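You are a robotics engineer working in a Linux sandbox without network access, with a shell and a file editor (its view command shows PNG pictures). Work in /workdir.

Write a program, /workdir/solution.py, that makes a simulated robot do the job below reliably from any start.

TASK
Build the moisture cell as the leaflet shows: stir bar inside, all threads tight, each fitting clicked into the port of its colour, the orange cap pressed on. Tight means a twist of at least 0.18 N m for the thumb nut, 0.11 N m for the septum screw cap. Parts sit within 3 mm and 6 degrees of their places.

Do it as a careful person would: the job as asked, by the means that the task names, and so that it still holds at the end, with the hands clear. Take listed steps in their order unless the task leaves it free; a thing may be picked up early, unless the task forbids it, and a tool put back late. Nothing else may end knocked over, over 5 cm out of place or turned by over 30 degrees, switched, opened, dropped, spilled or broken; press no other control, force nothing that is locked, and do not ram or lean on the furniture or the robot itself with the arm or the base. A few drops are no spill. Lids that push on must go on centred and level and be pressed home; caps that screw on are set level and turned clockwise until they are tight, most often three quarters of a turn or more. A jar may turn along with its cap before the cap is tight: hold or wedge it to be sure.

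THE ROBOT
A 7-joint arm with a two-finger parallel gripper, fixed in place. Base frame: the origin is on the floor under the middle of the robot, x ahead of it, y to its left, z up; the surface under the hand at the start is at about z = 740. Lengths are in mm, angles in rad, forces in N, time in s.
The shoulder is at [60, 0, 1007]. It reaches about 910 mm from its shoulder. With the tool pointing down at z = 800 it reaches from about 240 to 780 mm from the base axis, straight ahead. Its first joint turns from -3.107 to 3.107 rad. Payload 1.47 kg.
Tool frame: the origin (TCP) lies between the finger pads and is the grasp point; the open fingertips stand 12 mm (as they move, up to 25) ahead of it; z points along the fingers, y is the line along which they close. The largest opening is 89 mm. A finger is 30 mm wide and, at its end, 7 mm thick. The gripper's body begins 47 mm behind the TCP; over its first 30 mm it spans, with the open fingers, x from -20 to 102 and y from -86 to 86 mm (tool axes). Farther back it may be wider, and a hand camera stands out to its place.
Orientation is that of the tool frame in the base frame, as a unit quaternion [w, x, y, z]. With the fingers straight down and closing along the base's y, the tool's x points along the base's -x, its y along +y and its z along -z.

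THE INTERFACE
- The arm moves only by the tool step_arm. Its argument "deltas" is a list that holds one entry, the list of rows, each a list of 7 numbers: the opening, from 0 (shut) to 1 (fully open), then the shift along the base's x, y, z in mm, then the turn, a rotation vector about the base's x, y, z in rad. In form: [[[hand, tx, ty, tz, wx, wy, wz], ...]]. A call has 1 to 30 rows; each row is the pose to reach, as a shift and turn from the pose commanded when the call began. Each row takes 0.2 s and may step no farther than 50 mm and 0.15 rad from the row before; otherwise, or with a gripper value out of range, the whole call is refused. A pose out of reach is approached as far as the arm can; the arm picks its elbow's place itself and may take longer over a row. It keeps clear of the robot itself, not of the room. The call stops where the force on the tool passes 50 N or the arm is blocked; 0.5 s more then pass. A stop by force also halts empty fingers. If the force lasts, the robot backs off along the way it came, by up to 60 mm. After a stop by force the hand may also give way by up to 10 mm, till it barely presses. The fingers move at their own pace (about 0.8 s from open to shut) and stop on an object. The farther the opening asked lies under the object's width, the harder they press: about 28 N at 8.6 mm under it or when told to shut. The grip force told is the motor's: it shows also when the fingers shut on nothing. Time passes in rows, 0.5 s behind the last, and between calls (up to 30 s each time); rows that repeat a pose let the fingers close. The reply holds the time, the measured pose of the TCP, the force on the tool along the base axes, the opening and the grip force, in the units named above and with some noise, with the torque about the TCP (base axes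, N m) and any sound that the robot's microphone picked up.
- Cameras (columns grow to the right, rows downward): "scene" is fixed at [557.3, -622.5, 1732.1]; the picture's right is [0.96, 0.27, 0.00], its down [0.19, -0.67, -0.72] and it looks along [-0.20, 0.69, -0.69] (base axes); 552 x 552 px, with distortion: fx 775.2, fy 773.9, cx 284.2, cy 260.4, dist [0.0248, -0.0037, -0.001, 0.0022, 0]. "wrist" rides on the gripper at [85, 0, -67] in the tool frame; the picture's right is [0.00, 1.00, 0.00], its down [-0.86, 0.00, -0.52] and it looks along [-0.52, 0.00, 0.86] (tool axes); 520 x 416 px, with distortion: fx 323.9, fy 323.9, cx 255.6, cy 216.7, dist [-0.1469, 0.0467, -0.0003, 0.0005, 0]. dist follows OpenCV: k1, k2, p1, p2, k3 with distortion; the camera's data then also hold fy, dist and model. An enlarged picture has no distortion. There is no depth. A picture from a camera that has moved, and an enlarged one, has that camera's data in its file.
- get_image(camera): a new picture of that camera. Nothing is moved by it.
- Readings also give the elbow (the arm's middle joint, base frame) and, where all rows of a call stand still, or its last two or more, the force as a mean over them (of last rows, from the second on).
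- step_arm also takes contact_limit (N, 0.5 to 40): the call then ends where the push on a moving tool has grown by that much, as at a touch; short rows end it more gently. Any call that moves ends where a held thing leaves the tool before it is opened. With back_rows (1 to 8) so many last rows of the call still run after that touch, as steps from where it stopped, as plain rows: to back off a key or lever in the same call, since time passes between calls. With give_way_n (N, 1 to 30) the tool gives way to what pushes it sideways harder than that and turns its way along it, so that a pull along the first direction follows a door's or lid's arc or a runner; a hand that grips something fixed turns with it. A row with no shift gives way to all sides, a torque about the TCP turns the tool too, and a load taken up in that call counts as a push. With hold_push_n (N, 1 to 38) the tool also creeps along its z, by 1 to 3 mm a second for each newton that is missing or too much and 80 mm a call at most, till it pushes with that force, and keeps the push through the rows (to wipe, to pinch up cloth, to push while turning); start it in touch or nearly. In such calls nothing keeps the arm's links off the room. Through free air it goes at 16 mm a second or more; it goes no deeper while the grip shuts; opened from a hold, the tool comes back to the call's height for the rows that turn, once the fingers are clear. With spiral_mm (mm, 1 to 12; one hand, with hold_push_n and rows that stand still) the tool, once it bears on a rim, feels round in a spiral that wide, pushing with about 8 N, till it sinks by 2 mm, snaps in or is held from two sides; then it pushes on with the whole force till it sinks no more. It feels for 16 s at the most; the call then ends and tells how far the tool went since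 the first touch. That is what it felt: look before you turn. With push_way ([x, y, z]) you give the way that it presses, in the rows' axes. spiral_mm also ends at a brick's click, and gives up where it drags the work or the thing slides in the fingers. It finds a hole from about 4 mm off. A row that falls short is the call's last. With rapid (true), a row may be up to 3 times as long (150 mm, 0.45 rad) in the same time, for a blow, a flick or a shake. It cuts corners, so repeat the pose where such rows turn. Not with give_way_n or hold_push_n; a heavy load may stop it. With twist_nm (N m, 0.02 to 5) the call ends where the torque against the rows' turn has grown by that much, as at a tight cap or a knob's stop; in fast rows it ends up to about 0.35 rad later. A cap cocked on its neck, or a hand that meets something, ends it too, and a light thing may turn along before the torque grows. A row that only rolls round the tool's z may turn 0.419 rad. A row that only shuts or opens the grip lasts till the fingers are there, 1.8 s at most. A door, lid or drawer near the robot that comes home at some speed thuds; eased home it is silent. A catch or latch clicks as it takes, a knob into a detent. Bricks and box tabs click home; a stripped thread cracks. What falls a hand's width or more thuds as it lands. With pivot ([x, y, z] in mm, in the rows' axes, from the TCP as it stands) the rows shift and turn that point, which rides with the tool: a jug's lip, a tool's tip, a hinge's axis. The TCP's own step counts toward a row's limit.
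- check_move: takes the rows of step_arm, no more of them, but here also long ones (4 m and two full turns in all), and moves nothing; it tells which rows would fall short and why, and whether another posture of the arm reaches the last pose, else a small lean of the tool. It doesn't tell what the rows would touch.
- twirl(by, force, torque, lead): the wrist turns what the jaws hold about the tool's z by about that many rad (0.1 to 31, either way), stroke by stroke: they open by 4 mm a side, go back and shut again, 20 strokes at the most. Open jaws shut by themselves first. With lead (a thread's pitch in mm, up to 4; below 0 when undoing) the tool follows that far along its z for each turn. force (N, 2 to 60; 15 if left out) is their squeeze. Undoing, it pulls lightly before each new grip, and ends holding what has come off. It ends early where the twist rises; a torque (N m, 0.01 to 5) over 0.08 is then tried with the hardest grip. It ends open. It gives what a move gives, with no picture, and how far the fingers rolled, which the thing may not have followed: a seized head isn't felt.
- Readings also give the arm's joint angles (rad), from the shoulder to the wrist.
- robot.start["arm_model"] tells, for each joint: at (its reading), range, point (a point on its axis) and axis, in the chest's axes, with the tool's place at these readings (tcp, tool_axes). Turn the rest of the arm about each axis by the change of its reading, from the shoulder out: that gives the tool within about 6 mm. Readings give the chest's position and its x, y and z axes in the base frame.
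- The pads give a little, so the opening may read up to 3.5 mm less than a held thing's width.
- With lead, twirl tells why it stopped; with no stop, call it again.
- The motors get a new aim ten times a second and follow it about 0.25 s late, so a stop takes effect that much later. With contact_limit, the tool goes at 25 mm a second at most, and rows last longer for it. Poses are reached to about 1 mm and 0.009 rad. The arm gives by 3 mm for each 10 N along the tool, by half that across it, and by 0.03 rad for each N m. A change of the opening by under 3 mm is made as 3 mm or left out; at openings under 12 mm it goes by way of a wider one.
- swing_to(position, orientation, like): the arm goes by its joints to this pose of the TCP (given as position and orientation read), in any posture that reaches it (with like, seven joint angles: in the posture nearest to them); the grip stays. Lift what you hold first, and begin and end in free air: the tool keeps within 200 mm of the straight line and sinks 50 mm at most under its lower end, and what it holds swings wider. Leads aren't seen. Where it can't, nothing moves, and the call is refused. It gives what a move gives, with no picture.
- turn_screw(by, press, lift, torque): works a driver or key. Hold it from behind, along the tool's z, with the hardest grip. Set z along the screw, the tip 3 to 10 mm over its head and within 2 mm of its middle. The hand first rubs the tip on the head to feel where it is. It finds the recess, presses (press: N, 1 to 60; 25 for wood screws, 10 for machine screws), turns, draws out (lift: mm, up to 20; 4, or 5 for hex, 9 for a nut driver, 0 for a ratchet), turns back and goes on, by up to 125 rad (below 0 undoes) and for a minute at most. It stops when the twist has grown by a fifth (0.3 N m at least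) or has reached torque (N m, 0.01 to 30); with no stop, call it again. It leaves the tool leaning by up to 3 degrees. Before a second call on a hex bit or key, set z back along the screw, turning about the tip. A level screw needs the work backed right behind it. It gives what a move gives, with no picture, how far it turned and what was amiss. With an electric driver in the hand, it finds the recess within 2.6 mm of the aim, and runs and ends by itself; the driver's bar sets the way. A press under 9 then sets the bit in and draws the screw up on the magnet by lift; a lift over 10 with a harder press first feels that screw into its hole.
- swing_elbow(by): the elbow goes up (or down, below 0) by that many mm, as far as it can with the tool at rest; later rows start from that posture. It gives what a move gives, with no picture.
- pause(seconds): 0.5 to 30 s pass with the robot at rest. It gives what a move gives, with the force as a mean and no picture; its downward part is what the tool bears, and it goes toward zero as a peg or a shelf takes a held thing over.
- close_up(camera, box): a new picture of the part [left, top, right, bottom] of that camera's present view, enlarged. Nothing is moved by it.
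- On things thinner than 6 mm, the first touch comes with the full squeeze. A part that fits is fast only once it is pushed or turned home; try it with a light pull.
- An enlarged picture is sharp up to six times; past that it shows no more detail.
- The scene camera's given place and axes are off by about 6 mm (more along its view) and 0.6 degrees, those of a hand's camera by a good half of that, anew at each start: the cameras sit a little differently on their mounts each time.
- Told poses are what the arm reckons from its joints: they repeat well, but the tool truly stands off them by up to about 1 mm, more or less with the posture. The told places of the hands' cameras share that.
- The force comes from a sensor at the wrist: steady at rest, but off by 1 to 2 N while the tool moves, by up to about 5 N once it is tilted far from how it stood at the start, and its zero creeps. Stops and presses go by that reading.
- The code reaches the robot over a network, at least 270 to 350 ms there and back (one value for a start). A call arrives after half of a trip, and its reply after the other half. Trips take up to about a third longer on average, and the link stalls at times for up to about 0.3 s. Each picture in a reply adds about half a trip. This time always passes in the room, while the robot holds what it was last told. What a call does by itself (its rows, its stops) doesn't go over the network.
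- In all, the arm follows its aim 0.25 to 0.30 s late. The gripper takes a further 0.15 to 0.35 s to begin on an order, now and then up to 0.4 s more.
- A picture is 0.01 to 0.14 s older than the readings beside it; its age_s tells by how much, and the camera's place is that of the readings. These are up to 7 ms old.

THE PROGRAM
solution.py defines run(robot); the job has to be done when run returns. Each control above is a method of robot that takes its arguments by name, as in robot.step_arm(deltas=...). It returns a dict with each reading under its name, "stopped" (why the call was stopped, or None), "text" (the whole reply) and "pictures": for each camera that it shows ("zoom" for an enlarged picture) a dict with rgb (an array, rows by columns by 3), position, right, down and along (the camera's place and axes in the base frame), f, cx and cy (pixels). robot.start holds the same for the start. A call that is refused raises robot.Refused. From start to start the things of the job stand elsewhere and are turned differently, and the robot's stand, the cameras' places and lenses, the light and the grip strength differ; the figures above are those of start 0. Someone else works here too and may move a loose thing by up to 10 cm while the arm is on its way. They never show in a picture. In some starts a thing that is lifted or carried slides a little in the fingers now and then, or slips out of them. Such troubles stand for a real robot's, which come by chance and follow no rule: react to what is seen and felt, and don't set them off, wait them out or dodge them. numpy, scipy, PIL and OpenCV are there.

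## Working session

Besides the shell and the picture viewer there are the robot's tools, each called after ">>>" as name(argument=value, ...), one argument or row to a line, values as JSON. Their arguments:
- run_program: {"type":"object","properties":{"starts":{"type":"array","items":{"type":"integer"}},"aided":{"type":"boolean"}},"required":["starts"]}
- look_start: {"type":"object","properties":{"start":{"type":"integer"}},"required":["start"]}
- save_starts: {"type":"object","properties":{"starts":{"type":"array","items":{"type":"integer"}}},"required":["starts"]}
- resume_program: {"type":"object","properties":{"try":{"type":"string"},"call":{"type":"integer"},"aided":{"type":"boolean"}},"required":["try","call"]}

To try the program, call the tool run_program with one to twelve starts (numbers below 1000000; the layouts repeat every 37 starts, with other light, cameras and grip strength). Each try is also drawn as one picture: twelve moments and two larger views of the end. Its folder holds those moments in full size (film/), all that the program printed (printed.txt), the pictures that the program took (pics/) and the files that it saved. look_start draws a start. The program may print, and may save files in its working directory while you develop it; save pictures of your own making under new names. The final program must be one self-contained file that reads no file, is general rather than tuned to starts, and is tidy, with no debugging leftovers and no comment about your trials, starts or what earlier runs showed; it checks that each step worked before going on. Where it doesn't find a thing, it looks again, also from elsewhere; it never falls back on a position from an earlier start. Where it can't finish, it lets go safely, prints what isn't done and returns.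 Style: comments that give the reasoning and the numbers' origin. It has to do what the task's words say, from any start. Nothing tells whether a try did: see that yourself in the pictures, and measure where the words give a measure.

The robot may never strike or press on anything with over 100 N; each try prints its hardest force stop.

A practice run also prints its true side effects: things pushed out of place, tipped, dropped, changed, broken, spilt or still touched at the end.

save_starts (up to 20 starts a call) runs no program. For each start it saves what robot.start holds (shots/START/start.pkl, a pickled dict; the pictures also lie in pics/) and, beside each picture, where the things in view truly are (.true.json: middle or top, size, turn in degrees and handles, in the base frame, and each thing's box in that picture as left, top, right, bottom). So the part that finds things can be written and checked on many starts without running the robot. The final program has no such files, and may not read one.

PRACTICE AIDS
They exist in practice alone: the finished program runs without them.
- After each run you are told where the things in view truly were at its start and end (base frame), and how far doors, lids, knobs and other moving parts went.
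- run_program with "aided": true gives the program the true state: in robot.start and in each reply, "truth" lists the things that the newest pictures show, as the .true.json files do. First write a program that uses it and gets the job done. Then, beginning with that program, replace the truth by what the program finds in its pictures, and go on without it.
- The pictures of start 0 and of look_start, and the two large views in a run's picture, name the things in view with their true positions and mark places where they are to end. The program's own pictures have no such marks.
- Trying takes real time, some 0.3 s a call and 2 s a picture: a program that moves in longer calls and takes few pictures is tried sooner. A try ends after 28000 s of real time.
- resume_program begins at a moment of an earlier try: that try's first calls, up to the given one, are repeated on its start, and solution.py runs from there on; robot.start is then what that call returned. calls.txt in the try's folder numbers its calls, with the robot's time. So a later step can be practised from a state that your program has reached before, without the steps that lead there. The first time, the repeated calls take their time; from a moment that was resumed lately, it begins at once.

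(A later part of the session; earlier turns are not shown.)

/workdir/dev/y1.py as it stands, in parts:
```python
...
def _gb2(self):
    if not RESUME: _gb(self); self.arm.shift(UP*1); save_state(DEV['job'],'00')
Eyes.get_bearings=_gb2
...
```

>>> run_program(
  starts=[20,21,22,23,24,25,26,27,28,29,30,31],
)

```text
start 20: the program ran to its end; ended at 1207 s after 485 calls; force stops 0; side effects: none; picture: runs/032_start20/film.png
truly, at the start (base frame, mm): glass cell middle [240.0, 587.0, 776.0], turned -105.0 degrees; cell stir bar middle [205.0, 516.0, 744.0], turned 63.0 degrees; seal ring middle [139.0, 757.0, 746.0], turned -156.0 degrees; cell lid middle [244.0, 292.0, 754.0], turned 131.0 degrees; septum middle [194.0, 457.0, 748.0], turned 24.0 degrees; sieve cartridge middle [368.0, 212.0, 769.0], turned -53.0 degrees; thumb nut middle [20.0, 485.0, 748.0], turned -177.0 degrees; thumb nut middle [-99.0, 638.0, 748.0], turned -167.0 degrees; septum screw cap middle [31.0, 639.0, 750.0], turned 101.0 degrees; platinum electrode middle [525.0, 262.0, 798.0], turned -45.0 degrees; dosing tip middle [596.0, 192.0, 795.0], turned -45.0 degrees; drain tube middle [560.0, 227.0, 795.0], turned -45.0 degrees; port stopper middle [593.0, 310.0, 748.0], turned 47.0 degrees; drying tube middle [514.0, 111.0, 750.0], turned -145.0 degrees; drying tube cap middle [479.0, 331.0, 753.0], turned -76.0 degrees; stopper stand middle [446.0, 158.0, 754.0], turned -44.0 degrees
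truly, at the end (base frame, mm): cell lid middle [338.0, 410.0, 864.0], turned -45.0 degrees; septum middle [338.0, 410.0, 879.0], turned -80.0 degrees; thumb nut middle [397.0, 378.0, 868.0], turned -12.0 degrees; thumb nut middle [307.0, 468.0, 868.0], turned -29.0 degrees; septum screw cap middle [338.0, 410.0, 880.0], turned -30.0 degrees; platinum electrode middle [325.0, 435.0, 862.0], turned -72.0 degrees; dosing tip middle [363.0, 397.0, 859.0], turned 122.0 degrees; drain tube middle [311.0, 405.0, 859.0], turned 15.0 degrees; port stopper middle [334.0, 382.0, 877.0], turned -91.0 degrees; drying tube middle [358.0, 429.0, 885.0], turned 139.0 degrees; drying tube cap middle [358.0, 429.0, 922.0], turned -110.0 degrees; moisture cell leaflet middle [492.0, 651.0, 873.0], turned -55.0 degrees; septum stand middle [94.0, 532.0, 747.0], turned -45.0 degrees; sieve stand middle [349.0, 151.0, 753.0], turned -45.0 degrees; stopper stand middle [446.0, 158.0, 754.0], turned -44.0 degrees; electrode holder stand middle [560.0, 227.0, 772.0], turned -44.0 degrees
The moisture cell is built.

start 21: the program ran to its end; ended at 1428 s after 536 calls; force stops 0; side effects: none; picture: runs/032_start21/film.png
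truly, at the start (base frame, mm): glass cell middle [269.0, 375.0, 776.0], turned 0.0 degrees; cell stir bar middle [419.0, 620.0, 744.0], turned 87.0 degrees; seal ring middle [124.0, 742.0, 746.0], turned 165.0 degrees; cell lid middle [410.0, 257.0, 754.0], turned -46.0 degrees; septum middle [390.0, 643.0, 748.0], turned -152.0 degrees; sieve cartridge middle [587.0, 300.0, 769.0], turned 136.0 degrees; thumb nut middle [562.0, 266.0, 748.0], turned -155.0 degrees; thumb nut middle [180.0, 476.0, 748.0], turned 160.0 degrees; septum screw cap middle [339.0, 543.0, 750.0], turned -148.0 degrees; platinum electrode middle [652.0, 262.0, 798.0], turned -39.0 degrees; dosing tip middle [729.0, 199.0, 795.0], turned -39.0 degrees; drain tube middle [691.0, 230.0, 795.0], turned -39.0 degrees; port stopper middle [630.0, 450.0, 748.0], turned 49.0 degrees; drying tube middle [643.0, 374.0, 750.0], turned -170.0 degrees; drying tube cap middle [839.0, 320.0, 753.0], turned 164.0 degrees; sieve stand middle [490.0, 151.0, 753.0], turned -45.0 degrees
truly, at the end (base frame, mm): glass cell middle [480.0, 408.0, 811.0], turned -45.0 degrees; seal ring middle [481.0, 409.0, 844.0], turned 131.0 degrees; cell lid middle [480.0, 409.0, 864.0], turned -45.0 degrees; thumb nut middle [448.0, 468.0, 868.0], turned 122.0 degrees; thumb nut middle [539.0, 378.0, 868.0], turned 105.0 degrees; septum screw cap middle [480.0, 409.0, 880.0], turned -161.0 degrees; platinum electrode middle [467.0, 434.0, 862.0], turned -1.0 degrees; dosing tip middle [504.0, 396.0, 859.0], turned 72.0 degrees; drain tube middle [690.0, 230.0, 795.0], turned -39.0 degrees; port stopper middle [627.0, 444.0, 748.0], turned -42.0 degrees; drying tube middle [500.0, 428.0, 886.0], turned -74.0 degrees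; drying tube cap middle [500.0, 428.0, 922.0], turned -78.0 degrees; moisture cell leaflet middle [667.0, 628.0, 873.0], turned -45.0 degrees; electrode holder stand middle [690.0, 230.0, 772.0], turned -39.0 degrees; stopper stand middle [621.0, 168.0, 754.0], turned -45.0 degrees; sieve stand middle [490.0, 151.0, 753.0], turned -45.0 degrees
Trying again: the arm stopped on its way (the held thing left the tool; the commanded pose is now the measured one).
Trying again: the fingers did not close on the septum screw cap.
Trying again: the fingers met something on their way to the port stopper.
Trying again: the fingers met something on their way to the port stopper.
Trying again: the fingers met something on their way to the port stopper.
Trying again: the fingers met something on their way to the port stopper.
Trying again: the fingers met something on their way to the port stopper.
Trying again: the fingers met something on their way to the port stopper.
Stopped: the fingers met something on their way to the port stopper. Not done: port stopper, drain tube.

start 22: the program ran to its end; ended at 1233 s after 505 calls; force stops 0; side effects: none; picture: runs/032_start22/film.png
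truly, at the start (base frame, mm): glass cell middle [39.0, 570.0, 776.0], turned 35.0 degrees; cell stir bar middle [177.0, 676.0, 744.0], turned 9.0 degrees; seal ring middle [318.0, 634.0, 746.0], turned -57.0 degrees; cell lid middle [371.0, 237.0, 754.0], turned 33.0 degrees; septum middle [459.0, 550.0, 748.0], turned 49.0 degrees; sieve cartridge middle [494.0, 72.0, 769.0], turned 85.0 degrees; thumb nut middle [275.0, 326.0, 748.0], turned 62.0 degrees; thumb nut middle [306.0, 385.0, 748.0], turned 95.0 degrees; septum screw cap middle [364.0, 506.0, 750.0], turned 9.0 degrees; platinum electrode middle [606.0, 238.0, 798.0], turned -39.0 degrees; dosing tip middle [683.0, 175.0, 795.0], turned -39.0 degrees; drain tube middle [644.0, 206.0, 795.0], turned -39.0 degrees; port stopper middle [501.0, 223.0, 748.0], turned 97.0 degrees; drying tube middle [707.0, 269.0, 750.0], turned 166.0 degrees; drying tube cap middle [535.0, -5.0, 753.0], turned 64.0 degrees; septum stand middle [200.0, 497.0, 747.0], turned -45.0 degrees
truly, at the end (base frame, mm): glass cell middle [445.0, 374.0, 811.0], turned 169.0 degrees; cell lid middle [444.0, 374.0, 864.0], turned -45.0 degrees; septum middle [445.0, 374.0, 879.0], turned -128.0 degrees; thumb nut middle [503.0, 342.0, 868.0], turned 20.0 degrees; thumb nut middle [413.0, 433.0, 868.0], turned 177.0 degrees; septum screw cap middle [444.0, 374.0, 880.0], turned 105.0 degrees; platinum electrode middle [431.0, 399.0, 862.0], turned -29.0 degrees; dosing tip middle [469.0, 361.0, 859.0], turned 166.0 degrees; drain tube middle [416.0, 369.0, 859.0], turned 61.0 degrees; port stopper middle [440.0, 346.0, 877.0], turned -82.0 degrees; drying tube middle [464.0, 394.0, 885.0], turned 123.0 degrees; drying tube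 cap middle [464.0, 394.0, 922.0], turned 129.0 degrees; septum stand middle [200.0, 497.0, 747.0], turned -45.0 degrees; sieve stand middle [455.0, 115.0, 753.0], turned -45.0 degrees; moisture cell leaflet middle [608.0, 621.0, 873.0], turned -43.0 degrees; electrode holder stand middle [643.0, 206.0, 772.0], turned -39.0 degrees
Trying again: the arm stopped on its way (the held thing left the tool; the commanded pose is now the measured one).
Trying again: the arm stopped on its way (the held thing left the tool; the commanded pose is now the measured one).
The moisture cell is built.

start 23: the program ran to its end; ended at 1458 s after 620 calls; force stops 3, the hardest at 50 N; side effects: none; picture: runs/032_start23/film.png
truly, at the start (base frame, mm): glass cell middle [365.0, 623.0, 776.0], turned 60.0 degrees; cell stir bar middle [136.0, 515.0, 744.0], turned -177.0 degrees; seal ring middle [122.0, 666.0, 746.0], turned 113.0 degrees; cell lid middle [289.0, 387.0, 754.0], turned -140.0 degrees; septum middle [429.0, 362.0, 748.0], turned -140.0 degrees; sieve cartridge middle [687.0, 77.0, 769.0], turned -136.0 degrees; thumb nut middle [489.0, 268.0, 748.0], turned -14.0 degrees; thumb nut middle [573.0, 506.0, 748.0], turned -111.0 degrees; septum screw cap middle [25.0, 545.0, 750.0], turned 29.0 degrees; platinum electrode middle [672.0, 248.0, 798.0], turned -52.0 degrees; dosing tip middle [734.0, 170.0, 795.0], turned -52.0 degrees; drain tube middle [703.0, 209.0, 795.0], turned -52.0 degrees; port stopper middle [650.0, 51.0, 748.0], turned -12.0 degrees; drying tube middle [564.0, 308.0, 750.0], turned -72.0 degrees; drying tube cap middle [418.0, 184.0, 753.0], turned 3.0 degrees; sieve stand middle [490.0, 151.0, 753.0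], turned -45.0 degrees
truly, at the end (base frame, mm): cell lid middle [478.0, 409.0, 864.0], turned -45.0 degrees; septum middle [478.0, 409.0, 879.0], turned 23.0 degrees; thumb nut middle [539.0, 378.0, 868.0], turned 47.0 degrees; thumb nut middle [448.0, 468.0, 868.0], turned 85.0 degrees; septum screw cap middle [478.0, 409.0, 880.0], turned -17.0 degrees; platinum electrode middle [465.0, 434.0, 862.0], turned -100.0 degrees; dosing tip middle [503.0, 396.0, 859.0], turned 19.0 degrees; drain tube middle [450.0, 404.0, 859.0], turned 11.0 degrees; port stopper middle [474.0, 381.0, 877.0], turned -105.0 degrees; drying tube middle [498.0, 428.0, 885.0], turned -104.0 degrees; drying tube cap middle [498.0, 428.0, 922.0], turned -153.0 degrees; septum stand middle [235.0, 532.0, 747.0], turned -45.0 degrees; sieve stand middle [490.0, 151.0, 753.0], turned -45.0 degrees; moisture cell leaflet middle [696.0, 611.0, 873.0], turned -54.0 degrees; stopper stand middle [621.0, 168.0, 754.0], turned -45.0 degrees; electrode holder stand middle [702.0, 208.0, 772.0], turned -51.0 degrees
Trying again: the arm stopped on its way (the held thing left the tool; the commanded pose is now the measured one).
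Trying again: the arm stopped on its way (the force on the tool passed its limit at 50 N (the readings are from after the stop); the commanded pose is now the measured one).
Trying again: the arm stopped on its way (the force on the tool passed its limit at 50 N (the readings are from after the stop); the commanded pose is now the measured one).
Trying again: the arm stopped on its way (the force on the tool passed its limit at 50 N (the readings are from after the stop); the commanded pose is now the measured one).
The moisture cell is built.

start 24: the program ran to its end; ended at 1333 s after 526 calls; force stops 0; side effects: none; picture: runs/032_start24/film.png
truly, at the start (base frame, mm): glass cell middle [619.0, 315.0, 776.0], turned 74.0 degrees; cell stir bar middle [403.0, 257.0, 744.0], turned 2.0 degrees; seal ring middle [508.0, 506.0, 746.0], turned 38.0 degrees; cell lid middle [372.0, 79.0, 754.0], turned -99.0 degrees; septum middle [659.0, 232.0, 748.0], turned -105.0 degrees; sieve cartridge middle [625.0, 83.0, 769.0], turned -167.0 degrees; thumb nut middle [598.0, 155.0, 748.0], turned -144.0 degrees; thumb nut middle [325.0, 273.0, 748.0], turned 95.0 degrees; septum screw cap middle [363.0, 387.0, 750.0], turned 163.0 degrees; platinum electrode middle [612.0, -174.0, 798.0], turned -98.0 degrees; dosing tip middle [598.0, -273.0, 795.0], turned -98.0 degrees; drain tube middle [605.0, -223.0, 795.0], turned -98.0 degrees; port stopper middle [368.0, -244.0, 748.0], turned 102.0 degrees; drying tube middle [317.0, -39.0, 750.0], turned 36.0 degrees; drying tube cap middle [555.0, -78.0, 753.0], turned 30.0 degrees; sieve stand middle [353.0, -140.0, 753.0], turned -90.0 degrees
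truly, at the end (base frame, mm): glass cell middle [529.0, 50.0, 811.0], turned 82.0 degrees; cell lid middle [528.0, 50.0, 864.0], turned -90.0 degrees; septum middle [528.0, 49.0, 879.0], turned 73.0 degrees; thumb nut middle [548.0, -14.0, 868.0], turned -147.0 degrees; thumb nut middle [548.0, 114.0, 868.0], turned -118.0 degrees; septum screw cap middle [528.0, 50.0, 880.0], turned -59.0 degrees; platinum electrode middle [537.0, 76.0, 862.0], turned 74.0 degrees; dosing tip middle [537.0, 23.0, 859.0], turned -99.0 degrees; drain tube middle [505.0, 66.0, 859.0], turned 161.0 degrees; port stopper middle [505.0, 33.0, 877.0], turned -120.0 degrees; drying tube middle [556.0, 50.0, 886.0], turned -90.0 degrees; drying tube cap middle [556.0, 50.0, 922.0], turned 127.0 degrees; sieve stand middle [353.0, -140.0, 753.0], turned -90.0 degrees; septum stand middle [443.0, 310.0, 747.0], turned -89.0 degrees; moisture cell leaflet middle [830.0, 134.0, 873.0], turned -91.0 degrees; stopper stand middle [458.0, -220.0, 754.0], turned -90.0 degrees
Trying again: the glass cell does not go in.
Trying again: the fingers met something on their way to the stir bar.
Trying again: the fingers met something on their way to the stir bar.
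The moisture cell is built.

start 25: the program ran to its end; ended at 1139 s after 438 calls; force stops 0; side effects: none; picture: runs/032_start25/film.png
truly, at the start (base frame, mm): glass cell middle [506.0, 55.0, 776.0], turned 85.0 degrees; cell stir bar middle [271.0, 119.0, 744.0], turned 169.0 degrees; seal ring middle [537.0, 220.0, 746.0], turned -157.0 degrees; cell lid middle [329.0, -146.0, 754.0], turned 14.0 degrees; septum middle [292.0, 70.0, 748.0], turned 41.0 degrees; sieve cartridge middle [599.0, -162.0, 769.0], turned 43.0 degrees; thumb nut middle [339.0, 24.0, 748.0], turned 97.0 degrees; thumb nut middle [620.0, 69.0, 748.0], turned 41.0 degrees; septum screw cap middle [294.0, 190.0, 750.0], turned -152.0 degrees; platinum electrode middle [563.0, -278.0, 798.0], turned -109.0 degrees; dosing tip middle [531.0, -373.0, 795.0], turned -109.0 degrees; drain tube middle [547.0, -326.0, 795.0], turned -109.0 degrees; port stopper middle [316.0, -49.0, 748.0], turned -14.0 degrees; drying tube middle [242.0, -276.0, 751.0], turned 120.0 degrees; drying tube cap middle [308.0, -353.0, 753.0], turned 124.0 degrees; septum stand middle [393.0, 160.0, 747.0], turned -90.0 degrees
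truly, at the end (base frame, mm): glass cell middle [479.0, -100.0, 811.0], turned 85.0 degrees; cell lid middle [478.0, -99.0, 864.0], turned -90.0 degrees; septum middle [478.0, -99.0, 879.0], turned -67.0 degrees; thumb nut middle [498.0, -36.0, 868.0], turned -52.0 degrees; thumb nut middle [498.0, -164.0, 868.0], turned 84.0 degrees; septum screw cap middle [478.0, -99.0, 880.0], turned 70.0 degrees; platinum electrode middle [487.0, -73.0, 862.0], turned -126.0 degrees; dosing tip middle [487.0, -126.0, 859.0], turned 64.0 degrees; drain tube middle [456.0, -83.0, 859.0], turned -24.0 degrees; port stopper middle [456.0, -116.0, 878.0], turned -150.0 degrees; drying tube middle [506.0, -99.0, 885.0], turned 29.0 degrees; drying tube cap middle [506.0, -99.0, 922.0], turned 5.0 degrees; electrode holder stand middle [546.0, -325.0, 772.0], turned -109.0 degrees; sieve stand middle [304.0, -282.0, 753.0], turned -92.0 degrees; septum stand middle [393.0, 160.0, 747.0], turned -90.0 degrees; moisture cell leaflet middle [781.0, -91.0, 873.0], turned -97.0 degrees
The moisture cell is built.

start 26: the program ran to its end; ended at 1300 s after 515 calls; force stops 0; side effects: none; picture: runs/032_start26/film.png
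truly, at the start (base frame, mm): glass cell middle [305.0, 552.0, 776.0], turned -145.0 degrees; cell stir bar middle [211.0, 407.0, 744.0], turned 61.0 degrees; seal ring middle [393.0, 732.0, 746.0], turned 140.0 degrees; cell lid middle [285.0, 313.0, 754.0], turned -55.0 degrees; septum middle [143.0, 611.0, 748.0], turned -170.0 degrees; sieve cartridge middle [748.0, 102.0, 769.0], turned -36.0 degrees; thumb nut middle [436.0, 216.0, 748.0], turned -170.0 degrees; thumb nut middle [39.0, 582.0, 748.0], turned -136.0 degrees; septum screw cap middle [513.0, 486.0, 750.0], turned 138.0 degrees; platinum electrode middle [593.0, 256.0, 798.0], turned -41.0 degrees; dosing tip middle [668.0, 189.0, 795.0], turned -41.0 degrees; drain tube middle [630.0, 223.0, 795.0], turned -41.0 degrees; port stopper middle [582.0, 43.0, 748.0], turned -5.0 degrees; drying tube middle [778.0, 191.0, 750.0], turned -137.0 degrees; drying tube cap middle [673.0, 277.0, 753.0], turned -7.0 degrees; sieve stand middle [455.0, 115.0, 753.0], turned -45.0 degrees
truly, at the end (base frame, mm): glass cell middle [444.0, 374.0, 811.0], turned -174.0 degrees; cell stir bar middle [434.0, 373.0, 783.0], turned 7.0 degrees; seal ring middle [444.0, 374.0, 844.0], turned -114.0 degrees; cell lid middle [445.0, 374.0, 864.0], turned -45.0 degrees; septum middle [445.0, 374.0, 879.0], turned 152.0 degrees; thumb nut middle [503.0, 342.0, 868.0], turned -166.0 degrees; thumb nut middle [413.0, 433.0, 868.0], turned 177.0 degrees; septum screw cap middle [445.0, 374.0, 880.0], turned 97.0 degrees; platinum electrode middle [432.0, 399.0, 862.0], turned -25.0 degrees; dosing tip middle [470.0, 361.0, 859.0], turned 164.0 degrees; drain tube middle [417.0, 370.0, 859.0], turned 77.0 degrees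; port stopper middle [440.0, 346.0, 877.0], turned -90.0 degrees; drying tube middle [465.0, 394.0, 885.0], turned -7.0 degrees; drying tube cap middle [465.0, 394.0, 922.0], turned -68.0 degrees; electrode holder stand middle [629.0, 222.0, 772.0], turned -41.0 degrees; moisture cell leaflet middle [696.0, 514.0, 873.0], turned -41.0 degrees
Trying again: the hand stopped on its way up (stopped in row 1: the held thing left the tool; the commanded pose is now the measured one).
The moisture cell is built.

start 27: the program ran to its end; ended at 1131 s after 437 calls; force stops 0; side effects: none; picture: runs/032_start27/film.png
truly, at the start (base frame, mm): glass cell middle [230.0, 554.0, 776.0], turned -141.0 degrees; cell stir bar middle [10.0, 492.0, 744.0], turned -26.0 degrees; seal ring middle [142.0, 712.0, 746.0], turned -148.0 degrees; cell lid middle [199.0, 328.0, 754.0], turned -48.0 degrees; septum middle [-52.0, 480.0, 748.0], turned -100.0 degrees; sieve cartridge middle [316.0, 331.0, 769.0], turned -80.0 degrees; thumb nut middle [54.0, 435.0, 748.0], turned -43.0 degrees; thumb nut middle [415.0, 476.0, 748.0], turned -102.0 degrees; septum screw cap middle [347.0, 571.0, 750.0], turned 77.0 degrees; platinum electrode middle [586.0, 211.0, 798.0], turned -56.0 degrees; dosing tip middle [641.0, 128.0, 795.0], turned -56.0 degrees; drain tube middle [613.0, 169.0, 795.0], turned -56.0 degrees; port stopper middle [661.0, 258.0, 748.0], turned 79.0 degrees; drying tube middle [433.0, 65.0, 751.0], turned -133.0 degrees; drying tube cap middle [524.0, 261.0, 753.0], turned 153.0 degrees; moisture cell leaflet middle [503.0, 642.0, 873.0], turned -36.0 degrees
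truly, at the end (base frame, mm): glass cell middle [374.0, 374.0, 811.0], turned -162.0 degrees; cell lid middle [373.0, 374.0, 864.0], turned -45.0 degrees; thumb nut middle [433.0, 342.0, 868.0], turned -110.0 degrees; thumb nut middle [342.0, 433.0, 868.0], turned -71.0 degrees; septum screw cap middle [373.0, 374.0, 880.0], turned 71.0 degrees; platinum electrode middle [361.0, 399.0, 862.0], turned -29.0 degrees; dosing tip middle [398.0, 361.0, 859.0], turned 147.0 degrees; drain tube middle [346.0, 369.0, 859.0], turned 58.0 degrees; port stopper middle [369.0, 346.0, 877.0], turned -105.0 degrees; drying tube middle [393.0, 394.0, 885.0], turned -140.0 degrees; drying tube cap middle [393.0, 394.0, 922.0], turned -169.0 degrees; stopper stand middle [457.0, 181.0, 754.0], turned -39.0 degrees; moisture cell leaflet middle [503.0, 642.0, 873.0], turned -36.0 degrees; sieve stand middle [384.0, 115.0, 753.0], turned -45.0 degrees; septum stand middle [129.0, 497.0, 747.0], turned -45.0 degrees; electrode holder stand middle [612.0, 169.0, 772.0], turned -56.0 degrees
The moisture cell is built.

start 28: the program ran to its end; ended at 1160 s after 457 calls; force stops 0; side effects: none; picture: runs/032_start28/film.png
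truly, at the start (base frame, mm): glass cell middle [595.0, 201.0, 776.0], turned 96.0 degrees; cell stir bar middle [288.0, 306.0, 744.0], turned 129.0 degrees; seal ring middle [516.0, 356.0, 746.0], turned 94.0 degrees; cell lid middle [319.0, -39.0, 754.0], turned -103.0 degrees; septum middle [526.0, 276.0, 748.0], turned -138.0 degrees; sieve cartridge middle [383.0, -154.0, 769.0], turned 52.0 degrees; thumb nut middle [262.0, 128.0, 748.0], turned 180.0 degrees; thumb nut middle [542.0, 95.0, 748.0], turned -58.0 degrees; septum screw cap middle [448.0, 113.0, 750.0], turned -137.0 degrees; platinum electrode middle [497.0, -294.0, 798.0], turned -74.0 degrees; dosing tip middle [524.0, -391.0, 795.0], turned -74.0 degrees; drain tube middle [510.0, -342.0, 795.0], turned -74.0 degrees; port stopper middle [599.0, -345.0, 748.0], turned 89.0 degrees; drying tube middle [287.0, -148.0, 750.0], turned -17.0 degrees; drying tube cap middle [303.0, -358.0, 753.0], turned 26.0 degrees; sieve stand middle [303.0, -240.0, 753.0], turned -90.0 degrees
truly, at the end (base frame, mm): glass cell middle [478.0, -50.0, 811.0], turned -71.0 degrees; seal ring middle [477.0, -49.0, 844.0], turned -117.0 degrees; cell lid middle [479.0, -49.0, 864.0], turned -90.0 degrees; thumb nut middle [498.0, -114.0, 868.0], turned 70.0 degrees; thumb nut middle [498.0, 14.0, 868.0], turned 125.0 degrees; septum screw cap middle [479.0, -49.0, 880.0], turned 40.0 degrees; platinum electrode middle [488.0, -23.0, 862.0], turned -147.0 degrees; dosing tip middle [488.0, -76.0, 859.0], turned 53.0 degrees; drain tube middle [456.0, -33.0, 859.0], turned -49.0 degrees; port stopper middle [457.0, -66.0, 878.0], turned -120.0 degrees; drying tube middle [507.0, -49.0, 885.0], turned 91.0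 degrees; drying tube cap middle [507.0, -49.0, 922.0], turned -76.0 degrees; septum stand middle [393.0, 210.0, 747.0], turned -90.0 degrees; sieve stand middle [303.0, -240.0, 753.0], turned -90.0 degrees; moisture cell leaflet middle [771.0, -144.0, 873.0], turned -81.0 degrees; stopper stand middle [408.0, -320.0, 754.0], turned -90.0 degrees
Trying again: the arm stopped on its way (the held thing left the tool; the commanded pose is now the measured one).
The moisture cell is built.

start 29: the program ran to its end; ended at 1283 s after 520 calls; force stops 0; side effects: none; picture: runs/032_start29/film.png
truly, at the start (base frame, mm): glass cell middle [384.0, 450.0, 776.0], turned 37.0 degrees; cell stir bar middle [594.0, 353.0, 744.0], turned -121.0 degrees; seal ring middle [354.0, 740.0, 746.0], turned -172.0 degrees; cell lid middle [406.0, 206.0, 754.0], turned 149.0 degrees; septum middle [244.0, 519.0, 748.0], turned -72.0 degrees; sieve cartridge middle [567.0, 155.0, 769.0], turned 175.0 degrees; thumb nut middle [508.0, 446.0, 748.0], turned 63.0 degrees; thumb nut middle [453.0, 402.0, 748.0], turned 98.0 degrees; septum screw cap middle [224.0, 336.0, 750.0], turned -89.0 degrees; platinum electrode middle [666.0, 244.0, 798.0], turned -72.0 degrees; dosing tip middle [697.0, 149.0, 795.0], turned -72.0 degrees; drain tube middle [682.0, 196.0, 795.0], turned -72.0 degrees; port stopper middle [608.0, 394.0, 748.0], turned 59.0 degrees; drying tube middle [679.0, 313.0, 750.0], turned -62.0 degrees; drying tube cap middle [749.0, -62.0, 753.0], turned -122.0 degrees; sieve stand middle [525.0, 45.0, 753.0], turned -45.0 degrees
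truly, at the end (base frame, mm): glass cell middle [514.0, 304.0, 811.0], turned 58.0 degrees; cell lid middle [515.0, 303.0, 864.0], turned -45.0 degrees; thumb nut middle [484.0, 362.0, 868.0], turned 96.0 degrees; thumb nut middle [574.0, 272.0, 868.0], turned 69.0 degrees; septum screw cap middle [515.0, 303.0, 880.0], turned -121.0 degrees; platinum electrode middle [503.0, 328.0, 862.0], turned 168.0 degrees; dosing tip middle [540.0, 290.0, 859.0], turned -8.0 degrees; drain tube middle [487.0, 298.0, 859.0], turned -104.0 degrees; port stopper middle [511.0, 275.0, 877.0], turned -57.0 degrees; drying tube middle [535.0, 322.0, 885.0], turned -60.0 degrees; drying tube cap middle [535.0, 322.0, 922.0], turned 119.0 degrees; electrode holder stand middle [681.0, 196.0, 772.0], turned -72.0 degrees; moisture cell leaflet middle [673.0, 536.0, 873.0], turned -44.0 degrees; sieve stand middle [525.0, 45.0, 753.0], turned -45.0 degrees; septum stand middle [271.0, 426.0, 747.0], turned -45.0 degrees; stopper stand middle [656.0, 62.0, 754.0], turned -45.0 degrees
The moisture cell is built.

start 30: the program ran to its end; ended at 1111 s after 436 calls; force stops 0; side effects: none; picture: runs/032_start30/film.png
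truly, at the start (base frame, mm): glass cell middle [56.0, 543.0, 776.0], turned 115.0 degrees; cell stir bar middle [82.0, 429.0, 744.0], turned -45.0 degrees; seal ring middle [339.0, 566.0, 746.0], turned -34.0 degrees; cell lid middle [314.0, 214.0, 754.0], turned -37.0 degrees; septum middle [239.0, 335.0, 748.0], turned 102.0 degrees; sieve cartridge middle [617.0, 30.0, 769.0], turned 145.0 degrees; thumb nut middle [482.0, 461.0, 748.0], turned 89.0 degrees; thumb nut middle [-7.0, 473.0, 748.0], turned 173.0 degrees; septum screw cap middle [302.0, 478.0, 750.0], turned 48.0 degrees; platinum electrode middle [578.0, 201.0, 798.0], turned -35.0 degrees; dosing tip middle [659.0, 143.0, 795.0], turned -35.0 degrees; drain tube middle [618.0, 172.0, 795.0], turned -35.0 degrees; port stopper middle [592.0, 332.0, 748.0], turned -8.0 degrees; drying tube middle [541.0, 334.0, 750.0], turned -51.0 degrees; drying tube cap middle [476.0, 26.0, 753.0], turned 40.0 degrees; septum stand middle [165.0, 462.0, 747.0], turned -45.0 degrees
truly, at the end (base frame, mm): glass cell middle [409.0, 339.0, 811.0], turned 83.0 degrees; cell lid middle [409.0, 339.0, 864.0], turned -45.0 degrees; thumb nut middle [378.0, 397.0, 868.0], turned 77.0 degrees; thumb nut middle [468.0, 307.0, 868.0], turned 108.0 degrees; septum screw cap middle [409.0, 339.0, 880.0], turned 41.0 degrees; platinum electrode middle [397.0, 364.0, 862.0], turned -129.0 degrees; dosing tip middle [434.0, 326.0, 859.0], turned 58.0 degrees; drain tube middle [382.0, 334.0, 859.0], turned -37.0 degrees; port stopper middle [405.0, 311.0, 877.0], turned -104.0 degrees; drying tube middle [429.0, 358.0, 885.0], turned 1.0 degrees; drying tube cap middle [429.0, 358.0, 922.0], turned 86.0 degrees;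 sieve stand middle [419.0, 80.0, 753.0], turned -45.0 degrees; septum stand middle [165.0, 462.0, 747.0], turned -45.0 degrees; moisture cell leaflet middle [611.0, 563.0, 873.0], turned -40.0 degrees; electrode holder stand middle [618.0, 172.0, 772.0], turned -35.0 degrees; stopper stand middle [550.0, 98.0, 754.0], turned -45.0 degrees
The moisture cell is built.

start 31: the program ran to its end; ended at 1163 s after 452 calls; force stops 0; side effects: none; picture: runs/032_start31/film.png
truly, at the start (base frame, mm): glass cell middle [330.0, 592.0, 776.0], turned 117.0 degrees; cell stir bar middle [201.0, 389.0, 744.0], turned 153.0 degrees; seal ring middle [183.0, 695.0, 746.0], turned -8.0 degrees; cell lid middle [256.0, 288.0, 754.0], turned 40.0 degrees; septum middle [152.0, 572.0, 748.0], turned 131.0 degrees; sieve cartridge middle [512.0, 419.0, 769.0], turned -178.0 degrees; thumb nut middle [295.0, 180.0, 748.0], turned 57.0 degrees; thumb nut middle [-4.0, 592.0, 748.0], turned 172.0 degrees; septum screw cap middle [225.0, 454.0, 750.0], turned -112.0 degrees; platinum electrode middle [593.0, 291.0, 798.0], turned -33.0 degrees; dosing tip middle [677.0, 236.0, 795.0], turned -33.0 degrees; drain tube middle [635.0, 263.0, 795.0], turned -33.0 degrees; port stopper middle [503.0, -19.0, 748.0], turned 53.0 degrees; drying tube middle [428.0, 222.0, 750.0], turned -99.0 degrees; drying tube cap middle [651.0, 93.0, 753.0], turned -178.0 degrees; septum stand middle [129.0, 497.0, 747.0], turned -45.0 degrees
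truly, at the end (base frame, mm): glass cell middle [374.0, 374.0, 811.0], turned 119.0 degrees; cell stir bar middle [368.0, 369.0, 783.0], turned 26.0 degrees; seal ring middle [374.0, 374.0, 844.0], turned -51.0 degrees; cell lid middle [373.0, 374.0, 864.0], turned -45.0 degrees; thumb nut middle [342.0, 433.0, 868.0], turned -153.0 degrees; thumb nut middle [433.0, 342.0, 868.0], turned 137.0 degrees; septum screw cap middle [373.0, 374.0, 880.0], turned 63.0 degrees; platinum electrode middle [360.0, 399.0, 862.0], turned 0.0 degrees; dosing tip middle [398.0, 361.0, 859.0], turned -146.0 degrees; drain tube middle [346.0, 369.0, 859.0], turned 96.0 degrees; port stopper middle [369.0, 346.0, 877.0], turned -74.0 degrees; drying tube middle [393.0, 394.0, 885.0], turned -46.0 degrees; drying tube cap middle [393.0, 394.0, 922.0], turned -95.0 degrees; septum stand middle [129.0, 497.0, 747.0], turned -45.0 degrees; sieve stand middle [384.0, 115.0, 753.0], turned -45.0 degrees; moisture cell leaflet middle [662.0, 484.0, 873.0], turned -46.0 degrees
The moisture cell is built.
```

```bash
cd /workdir/runs/032_start21; ls; ls pics | wc -l; ls pics | tail -12; ls film; tail -60 calls.txt | cut -c1-260
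```

```text
calls.txt
film
film.png
pics
printed.txt
solution.py
184
536_zoom.json
536_zoom.png
541_zoom.json
541_zoom.png
549_zoom.json
549_zoom.png
558_zoom.json
558_zoom.png
566_zoom.json
566_zoom.png
576_zoom.json
576_zoom.png
00_0s.png
01_26s.png
02_89s.png
03_112s.png
04_143s.png
05_207s.png
06_297s.png
07_559s.png
08_775s.png
09_987s.png
10_1351s.png
11_1428s.png
477 1285.1 s step_arm
478 1287.1 s swing_to
479 1289.1 s step_arm
480 1289.5 s close_up
481 1291.6 s step_arm
482 1292.6 s step_arm
483 1297.4 s step_arm
484 1303.8 s step_arm
485 1305.0 s step_arm
486 1306.3 s step_arm
487 1311.0 s swing_to
488 1313.2 s step_arm
489 1313.6 s close_up
490 1319.4 s step_arm
491 1320.8 s step_arm
492 1322.8 s swing_to
493 1324.2 s step_arm
494 1324.6 s close_up
495 1326.1 s step_arm
496 1330.3 s step_arm
497 1336.7 s step_arm
498 1338.3 s step_arm
499 1340.0 s step_arm
500 1341.9 s swing_to
501 1343.3 s step_arm
502 1343.6 s close_up
503 1345.0 s step_arm
504 1346.1 s step_arm
505 1350.9 s step_arm
506 1357.4 s step_arm
507 1358.7 s step_arm
508 1360.1 s step_arm
509 1364.9 s swing_to
510 1365.2 s close_up
511 1366.8 s step_arm
512 1371.5 s step_arm
513 1378.3 s step_arm
514 1379.6 s step_arm
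515 1381.5 s step_arm
516 1386.8 s swing_to
517 1388.6 s step_arm
518 1388.9 s close_up
519 1390.2 s step_arm
520 1391.7 s step_arm
521 1392.7 s step_arm
522 1394.1 s step_arm
523 1398.8 s step_arm
524 1405.5 s step_arm
525 1406.8 s step_arm
526 1408.0 s step_arm
527 1412.6 s swing_to
528 1413.0 s close_up
529 1414.8 s step_arm
530 1415.8 s step_arm
531 1417.1 s step_arm
532 1418.2 s step_arm
533 1422.7 s step_arm
534 1424.4 s step_arm
535 1425.6 s step_arm
536 1427.4 s step_arm
```

View /workdir/runs/032_start21/film.png

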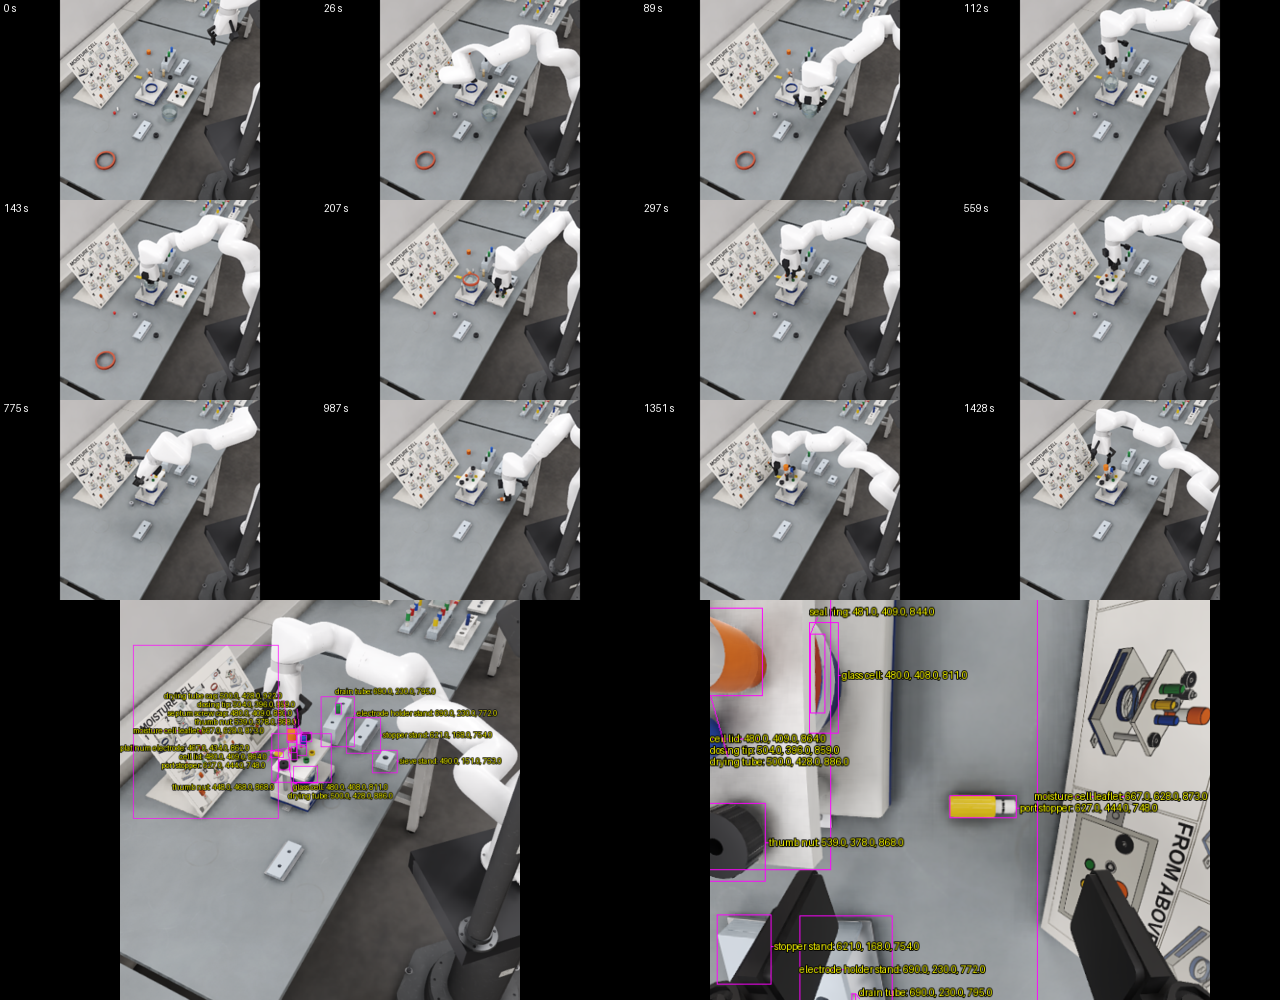

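View /workdir/runs/032_start23/film.png

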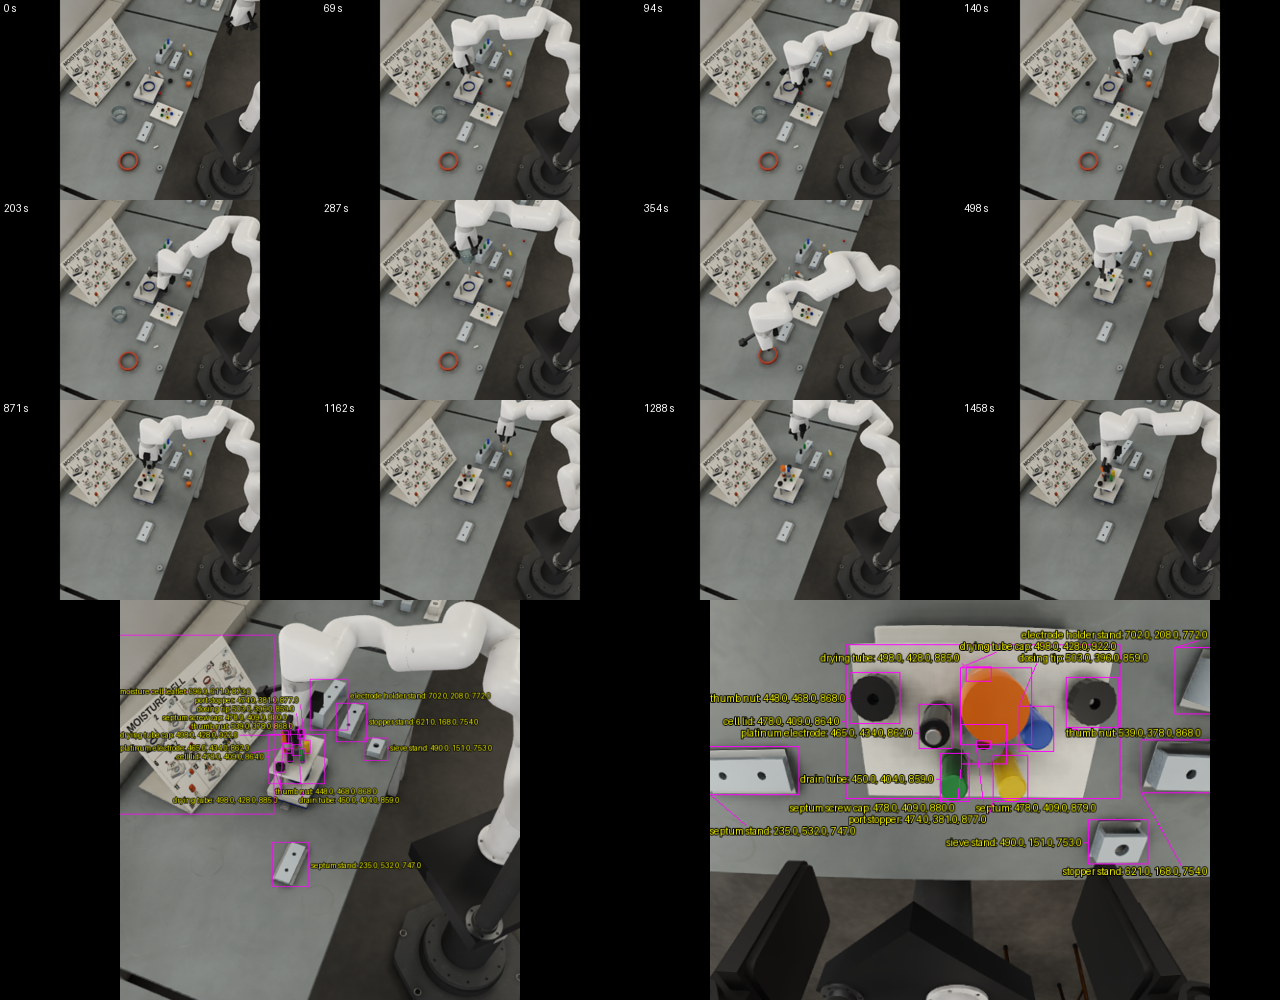

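View /workdir/runs/032_start21/film/10_1351s.png

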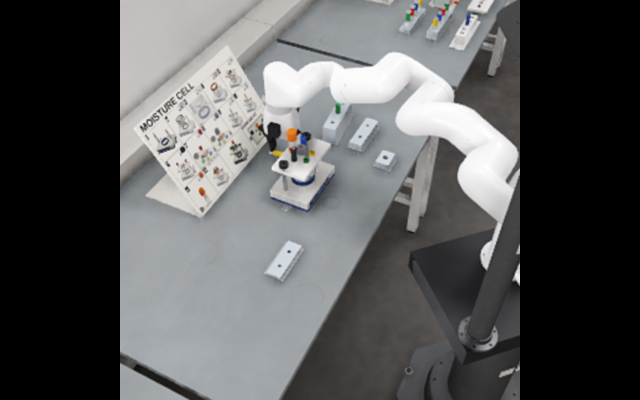

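```bash
cd /workdir; cat dev/hook.py; cat dev/build.py; cat dev/pv.py; cat dev/tools.py
```

```text
# ---- development hooks
import pickle, time, os, traceback
np.set_printoptions(precision=2, suppress=True, linewidth=220)
LOG=open('log.txt','w',buffering=1)
def log(*a): print(*a,file=LOG)
DEV={'n':0,'pics':0,'truth':None,'t0':time.time()}
_call=Arm.call
def _logged(self, control, **k):
    DEV['n']+=1
    t=time.time()
    try: r=_call(self,control,**k)
    except Trouble as e:
        DEV['n']-=1; log(DEV['n'],control,'REFUSED',e); raise
    if r.get('truth'): DEV['truth']=r['truth']
    if control in('get_image','close_up'):
        P=dict(list(r['pictures'].values())[0]); P['width']=self.width; P['truth']=r.get('truth'); P['q']=self.reading['joint angles']; P['tcp']=self.reading['position']
        pickle.dump(P,open('p%03d.pkl'%DEV['n'],'wb'))
        log(DEV['n'],control,r.get('position'))
    elif 'position' in r:
        a={x:y for x,y in k.items() if x not in('deltas','position','orientation','like')}
        if 'deltas' in k: a=(len(k['deltas'][0]),np.array(k['deltas'][0][-1]),a)
        extra=[l for l in r['text'].splitlines() if l.split(':')[0] not in ('t','position','orientation','wrist_force','mean force','torque','width','grip_force','joint angles','elbow','chest position','chest axes',"joints allow a turn about the tool's z of")]
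        log(DEV['n'],control,a,'t',r['t'],'p',r['position'],'F',r.get('mean force',r['wrist_force']),'T',r['torque'],'w',r['width'],r['grip_force'],*(['q',r['joint angles'],'dq %.2f'%np.abs(np.array(k['like'])-r['joint angles']).max()] if 'like' in k else []),*extra,'%.1fs'%(time.time()-t))
    return r
Arm.call=_logged
class Proxy:
    def __init__(s,robot,start): s._r=robot; s.start=start
    def __getattr__(s,k): return getattr(s._r,k)
def resumed_arm(robot,folder):
    arm=Arm(Proxy(robot,pickle.load(open('/workdir/runs/%s/start.pkl'%folder,'rb'))))
    if 'position' in robot.start: arm.reading=robot.start
    else: arm.call('pause',seconds=0.5)
    return arm

def note(*a,show=None):
    if a[0]=='DONE': done_hook(a[1])
    log('#',*[round(x,2) if isinstance(x,float) else x for x in a])
    if show:
        view,solids,pose=show
        f='o%03d.png'%DEV['n']
        im=cv2.imread(f) if os.path.exists(f) else np.ascontiguousarray(view.rgb[...,::-1].clip(0,255).astype(np.uint8))
        P,T=outline(solids,pose,view.eye,4/view.scale(pose.p)); P=P[view.sees(pose(P))]
        for u in view.project(pose(P)): cv2.circle(im,(int(u[0]*8),int(u[1]*8)),5,(0,255,0),-1,cv2.LINE_AA,3)
        cv2.imwrite(f,im)
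NAMES={'cell stir bar':'stir bar','cell lid':'lid','platinum electrode':'electrode','drying tube cap':'orange cap'}
def truth_of(thing,bench):
    T=[t for t in DEV['truth'] or [] if NAMES.get(t['name'],t['name'])==thing.kind.name]
    return [(bench.base.pose.local(t['centre']),t['tilt'],t['yaw']) for t in T]
def save_state(job,tag):
    b=job.bench; every=[b.base,b.leaflet]+b.stands+b.parts
    pickle.dump(dict(poses=[(t.pose and (t.pose.p,t.pose.R),0) for t in every],todo=len(job.to_do),level=b.level,mount=(job.arm.mount.p,job.arm.mount.R),area=job.eyes.finder.area,colour=job.eyes.bench_colour,opening=job.arm.opening,start=DEV['start'],n=DEV['n']),open('state_%s.pkl'%tag,'wb'))
    log('=== STATE',tag,'call',DEV['n'])
def load_state(job,S):
    b=job.bench; every=[b.base,b.leaflet]+b.stands+b.parts
    for t,(p,f) in zip(every,S['poses']): t.pose=p and Pose(*p)
    b.level=S['level']; job.arm.mount=Pose(*S['mount']); job.eyes.finder.area=S['area']; job.eyes.bench_colour=S['colour']; job.arm.opening=S['opening']; DEV['n']=S['n']
import sys, glob
out=''.join(open(f).read() for f in sorted(glob.glob('/workdir/src/*.py')))
for f in sys.argv[1:]: out+='\n\n'+open('/workdir/dev/'+f+'.py').read()
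open('/workdir/solution.py','w').write(out)
print(len(out.splitlines()),'lines')
import sys
from tools import *
d=sys.argv[1]; ims=[]
for n in sys.argv[2].split(','):
    im=np.ascontiguousarray(np.asarray(pk(f'/workdir/runs/{d}/p{int(n):03d}.pkl')['rgb'])[...,::-1]); cv2.putText(im,n,(4,16),0,0.55,(0,0,255),2); ims.append(im)
grid(ims,min(3,len(ims)),'/workdir/v/a.png')
import pickle, sys, glob, json, os, time
def load_src(g, upto='99'):
    g.setdefault('note',lambda *a,**k:None)
    for f in sorted(glob.glob('/workdir/src/*.py')):
        if os.path.basename(f)[:2]<=upto: exec(compile(open(f).read(),f,'exec'),g)
import numpy as np, cv2
np.set_printoptions(precision=2, suppress=True, linewidth=200)
def pk(f): return pickle.load(open(f,'rb'))
def draw(g, view, things, k=1, spacing=0.8, im=None, col=(0,255,0)):
    if im is None: im=cv2.resize(view.rgb[...,::-1].clip(0,255).astype(np.uint8),None,fx=k,fy=k,interpolation=cv2.INTER_CUBIC)
    for solids,pose in things:
        P,T=g['outline'](solids,pose,view.eye,spacing); P=P[view.sees(pose(P))]
        for u in view.project(pose(P)):
            u=(u+0.5)*k-0.5
            cv2.circle(im,(int(u[0]*8),int(u[1]*8)),6,col,-1,cv2.LINE_AA,3)
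    return im
def grid(ims,cols,out):
    H=max(i.shape[0] for i in ims); W=max(i.shape[1] for i in ims)
    ims=[cv2.copyMakeBorder(i,0,H-i.shape[0],0,W-i.shape[1],0) for i in ims]
    while len(ims)%cols: ims.append(np.zeros_like(ims[0]))
    cv2.imwrite(out,np.vstack([np.hstack(ims[i:i+cols]) for i in range(0,len(ims),cols)]))
def folder(i):
    return f'/workdir/runs/006_start{i}' if i in (2,3) else f'/workdir/runs/009_start{i}'
def pics(d):
    fs=sorted(glob.glob(d+'/p[0-9]*.pkl')); return [pk(f) for f in fs]
def truth(i):
    T=json.load(open(f'/workdir/shots/{i}/pics/000_scene.true.json'))['things']
    return T
NAMES={'glass cell':'GLASS','cell stir bar':'BAR','seal ring':'RING','cell lid':'LID','septum':'SEPTUM','sieve cartridge':'SIEVE','thumb nut':'NUT','septum screw cap':'SCREW_CAP','platinum electrode':'ELECTRODE','dosing tip':'DOSER','drain tube':'DRAIN','port stopper':'STOPPER','drying tube':'TUBE','drying tube cap':'CAP'}

def mkview(g,P,arm):
    v=g['View'](P); v.tool=v.told*arm.camera_in_tool.inverse()
    if 'tcp' in P: v.tool.p=np.array(P['tcp']); v.told=v.tool*arm.camera_in_tool
    v.camera=v.told*arm.mount; v.fingers=[(g['finger_solids'](P['width']),v.tool)]; return v
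def mkarm(g,d):
    class R: start=pk(d+'/start.pkl')
    return g['Arm'](R)

def state(g,d,tag):
    S=pk(f'/workdir/runs/{d}/state_{tag}.pkl')
    class R: start=S['start']
    arm=g['Arm'](R); Pose=g['Pose']; arm.mount=Pose(*S['mount']); b=g['Bench'](arm.linkage.shoulder); b.level=S['level']
    for t,(p,f) in zip([b.base,b.leaflet]+b.stands+b.parts,S['poses']): t.pose=p and Pose(*p); t.fitted=f
    return arm,b,S
def getview(g,d,n,arm,S=None):
    P=pk(f'/workdir/runs/{d}/p{n:03d}.pkl'); v=mkview(g,P,arm); v.truth=P.get('truth')
    if S: v.bench_colour=S['colour']
    return v
def calls(d,pat):
    L=open(f'/workdir/runs/{d}/log.txt').read().splitlines(); out=[]; n=0
    for l in L:
        if l[:1].isdigit(): n=int(l.split()[0])
        if pat in l: out.append(n)
    return out
```

```bash
cd /workdir/dev; cp ../solution.py /tmp/solution_032.py; sed -i "s/_gb(self); self.arm.shift(UP\*1); save_state/_gb(self); save_state/" y1.py; python build.py hook y1
```

```text
2642 lines
```

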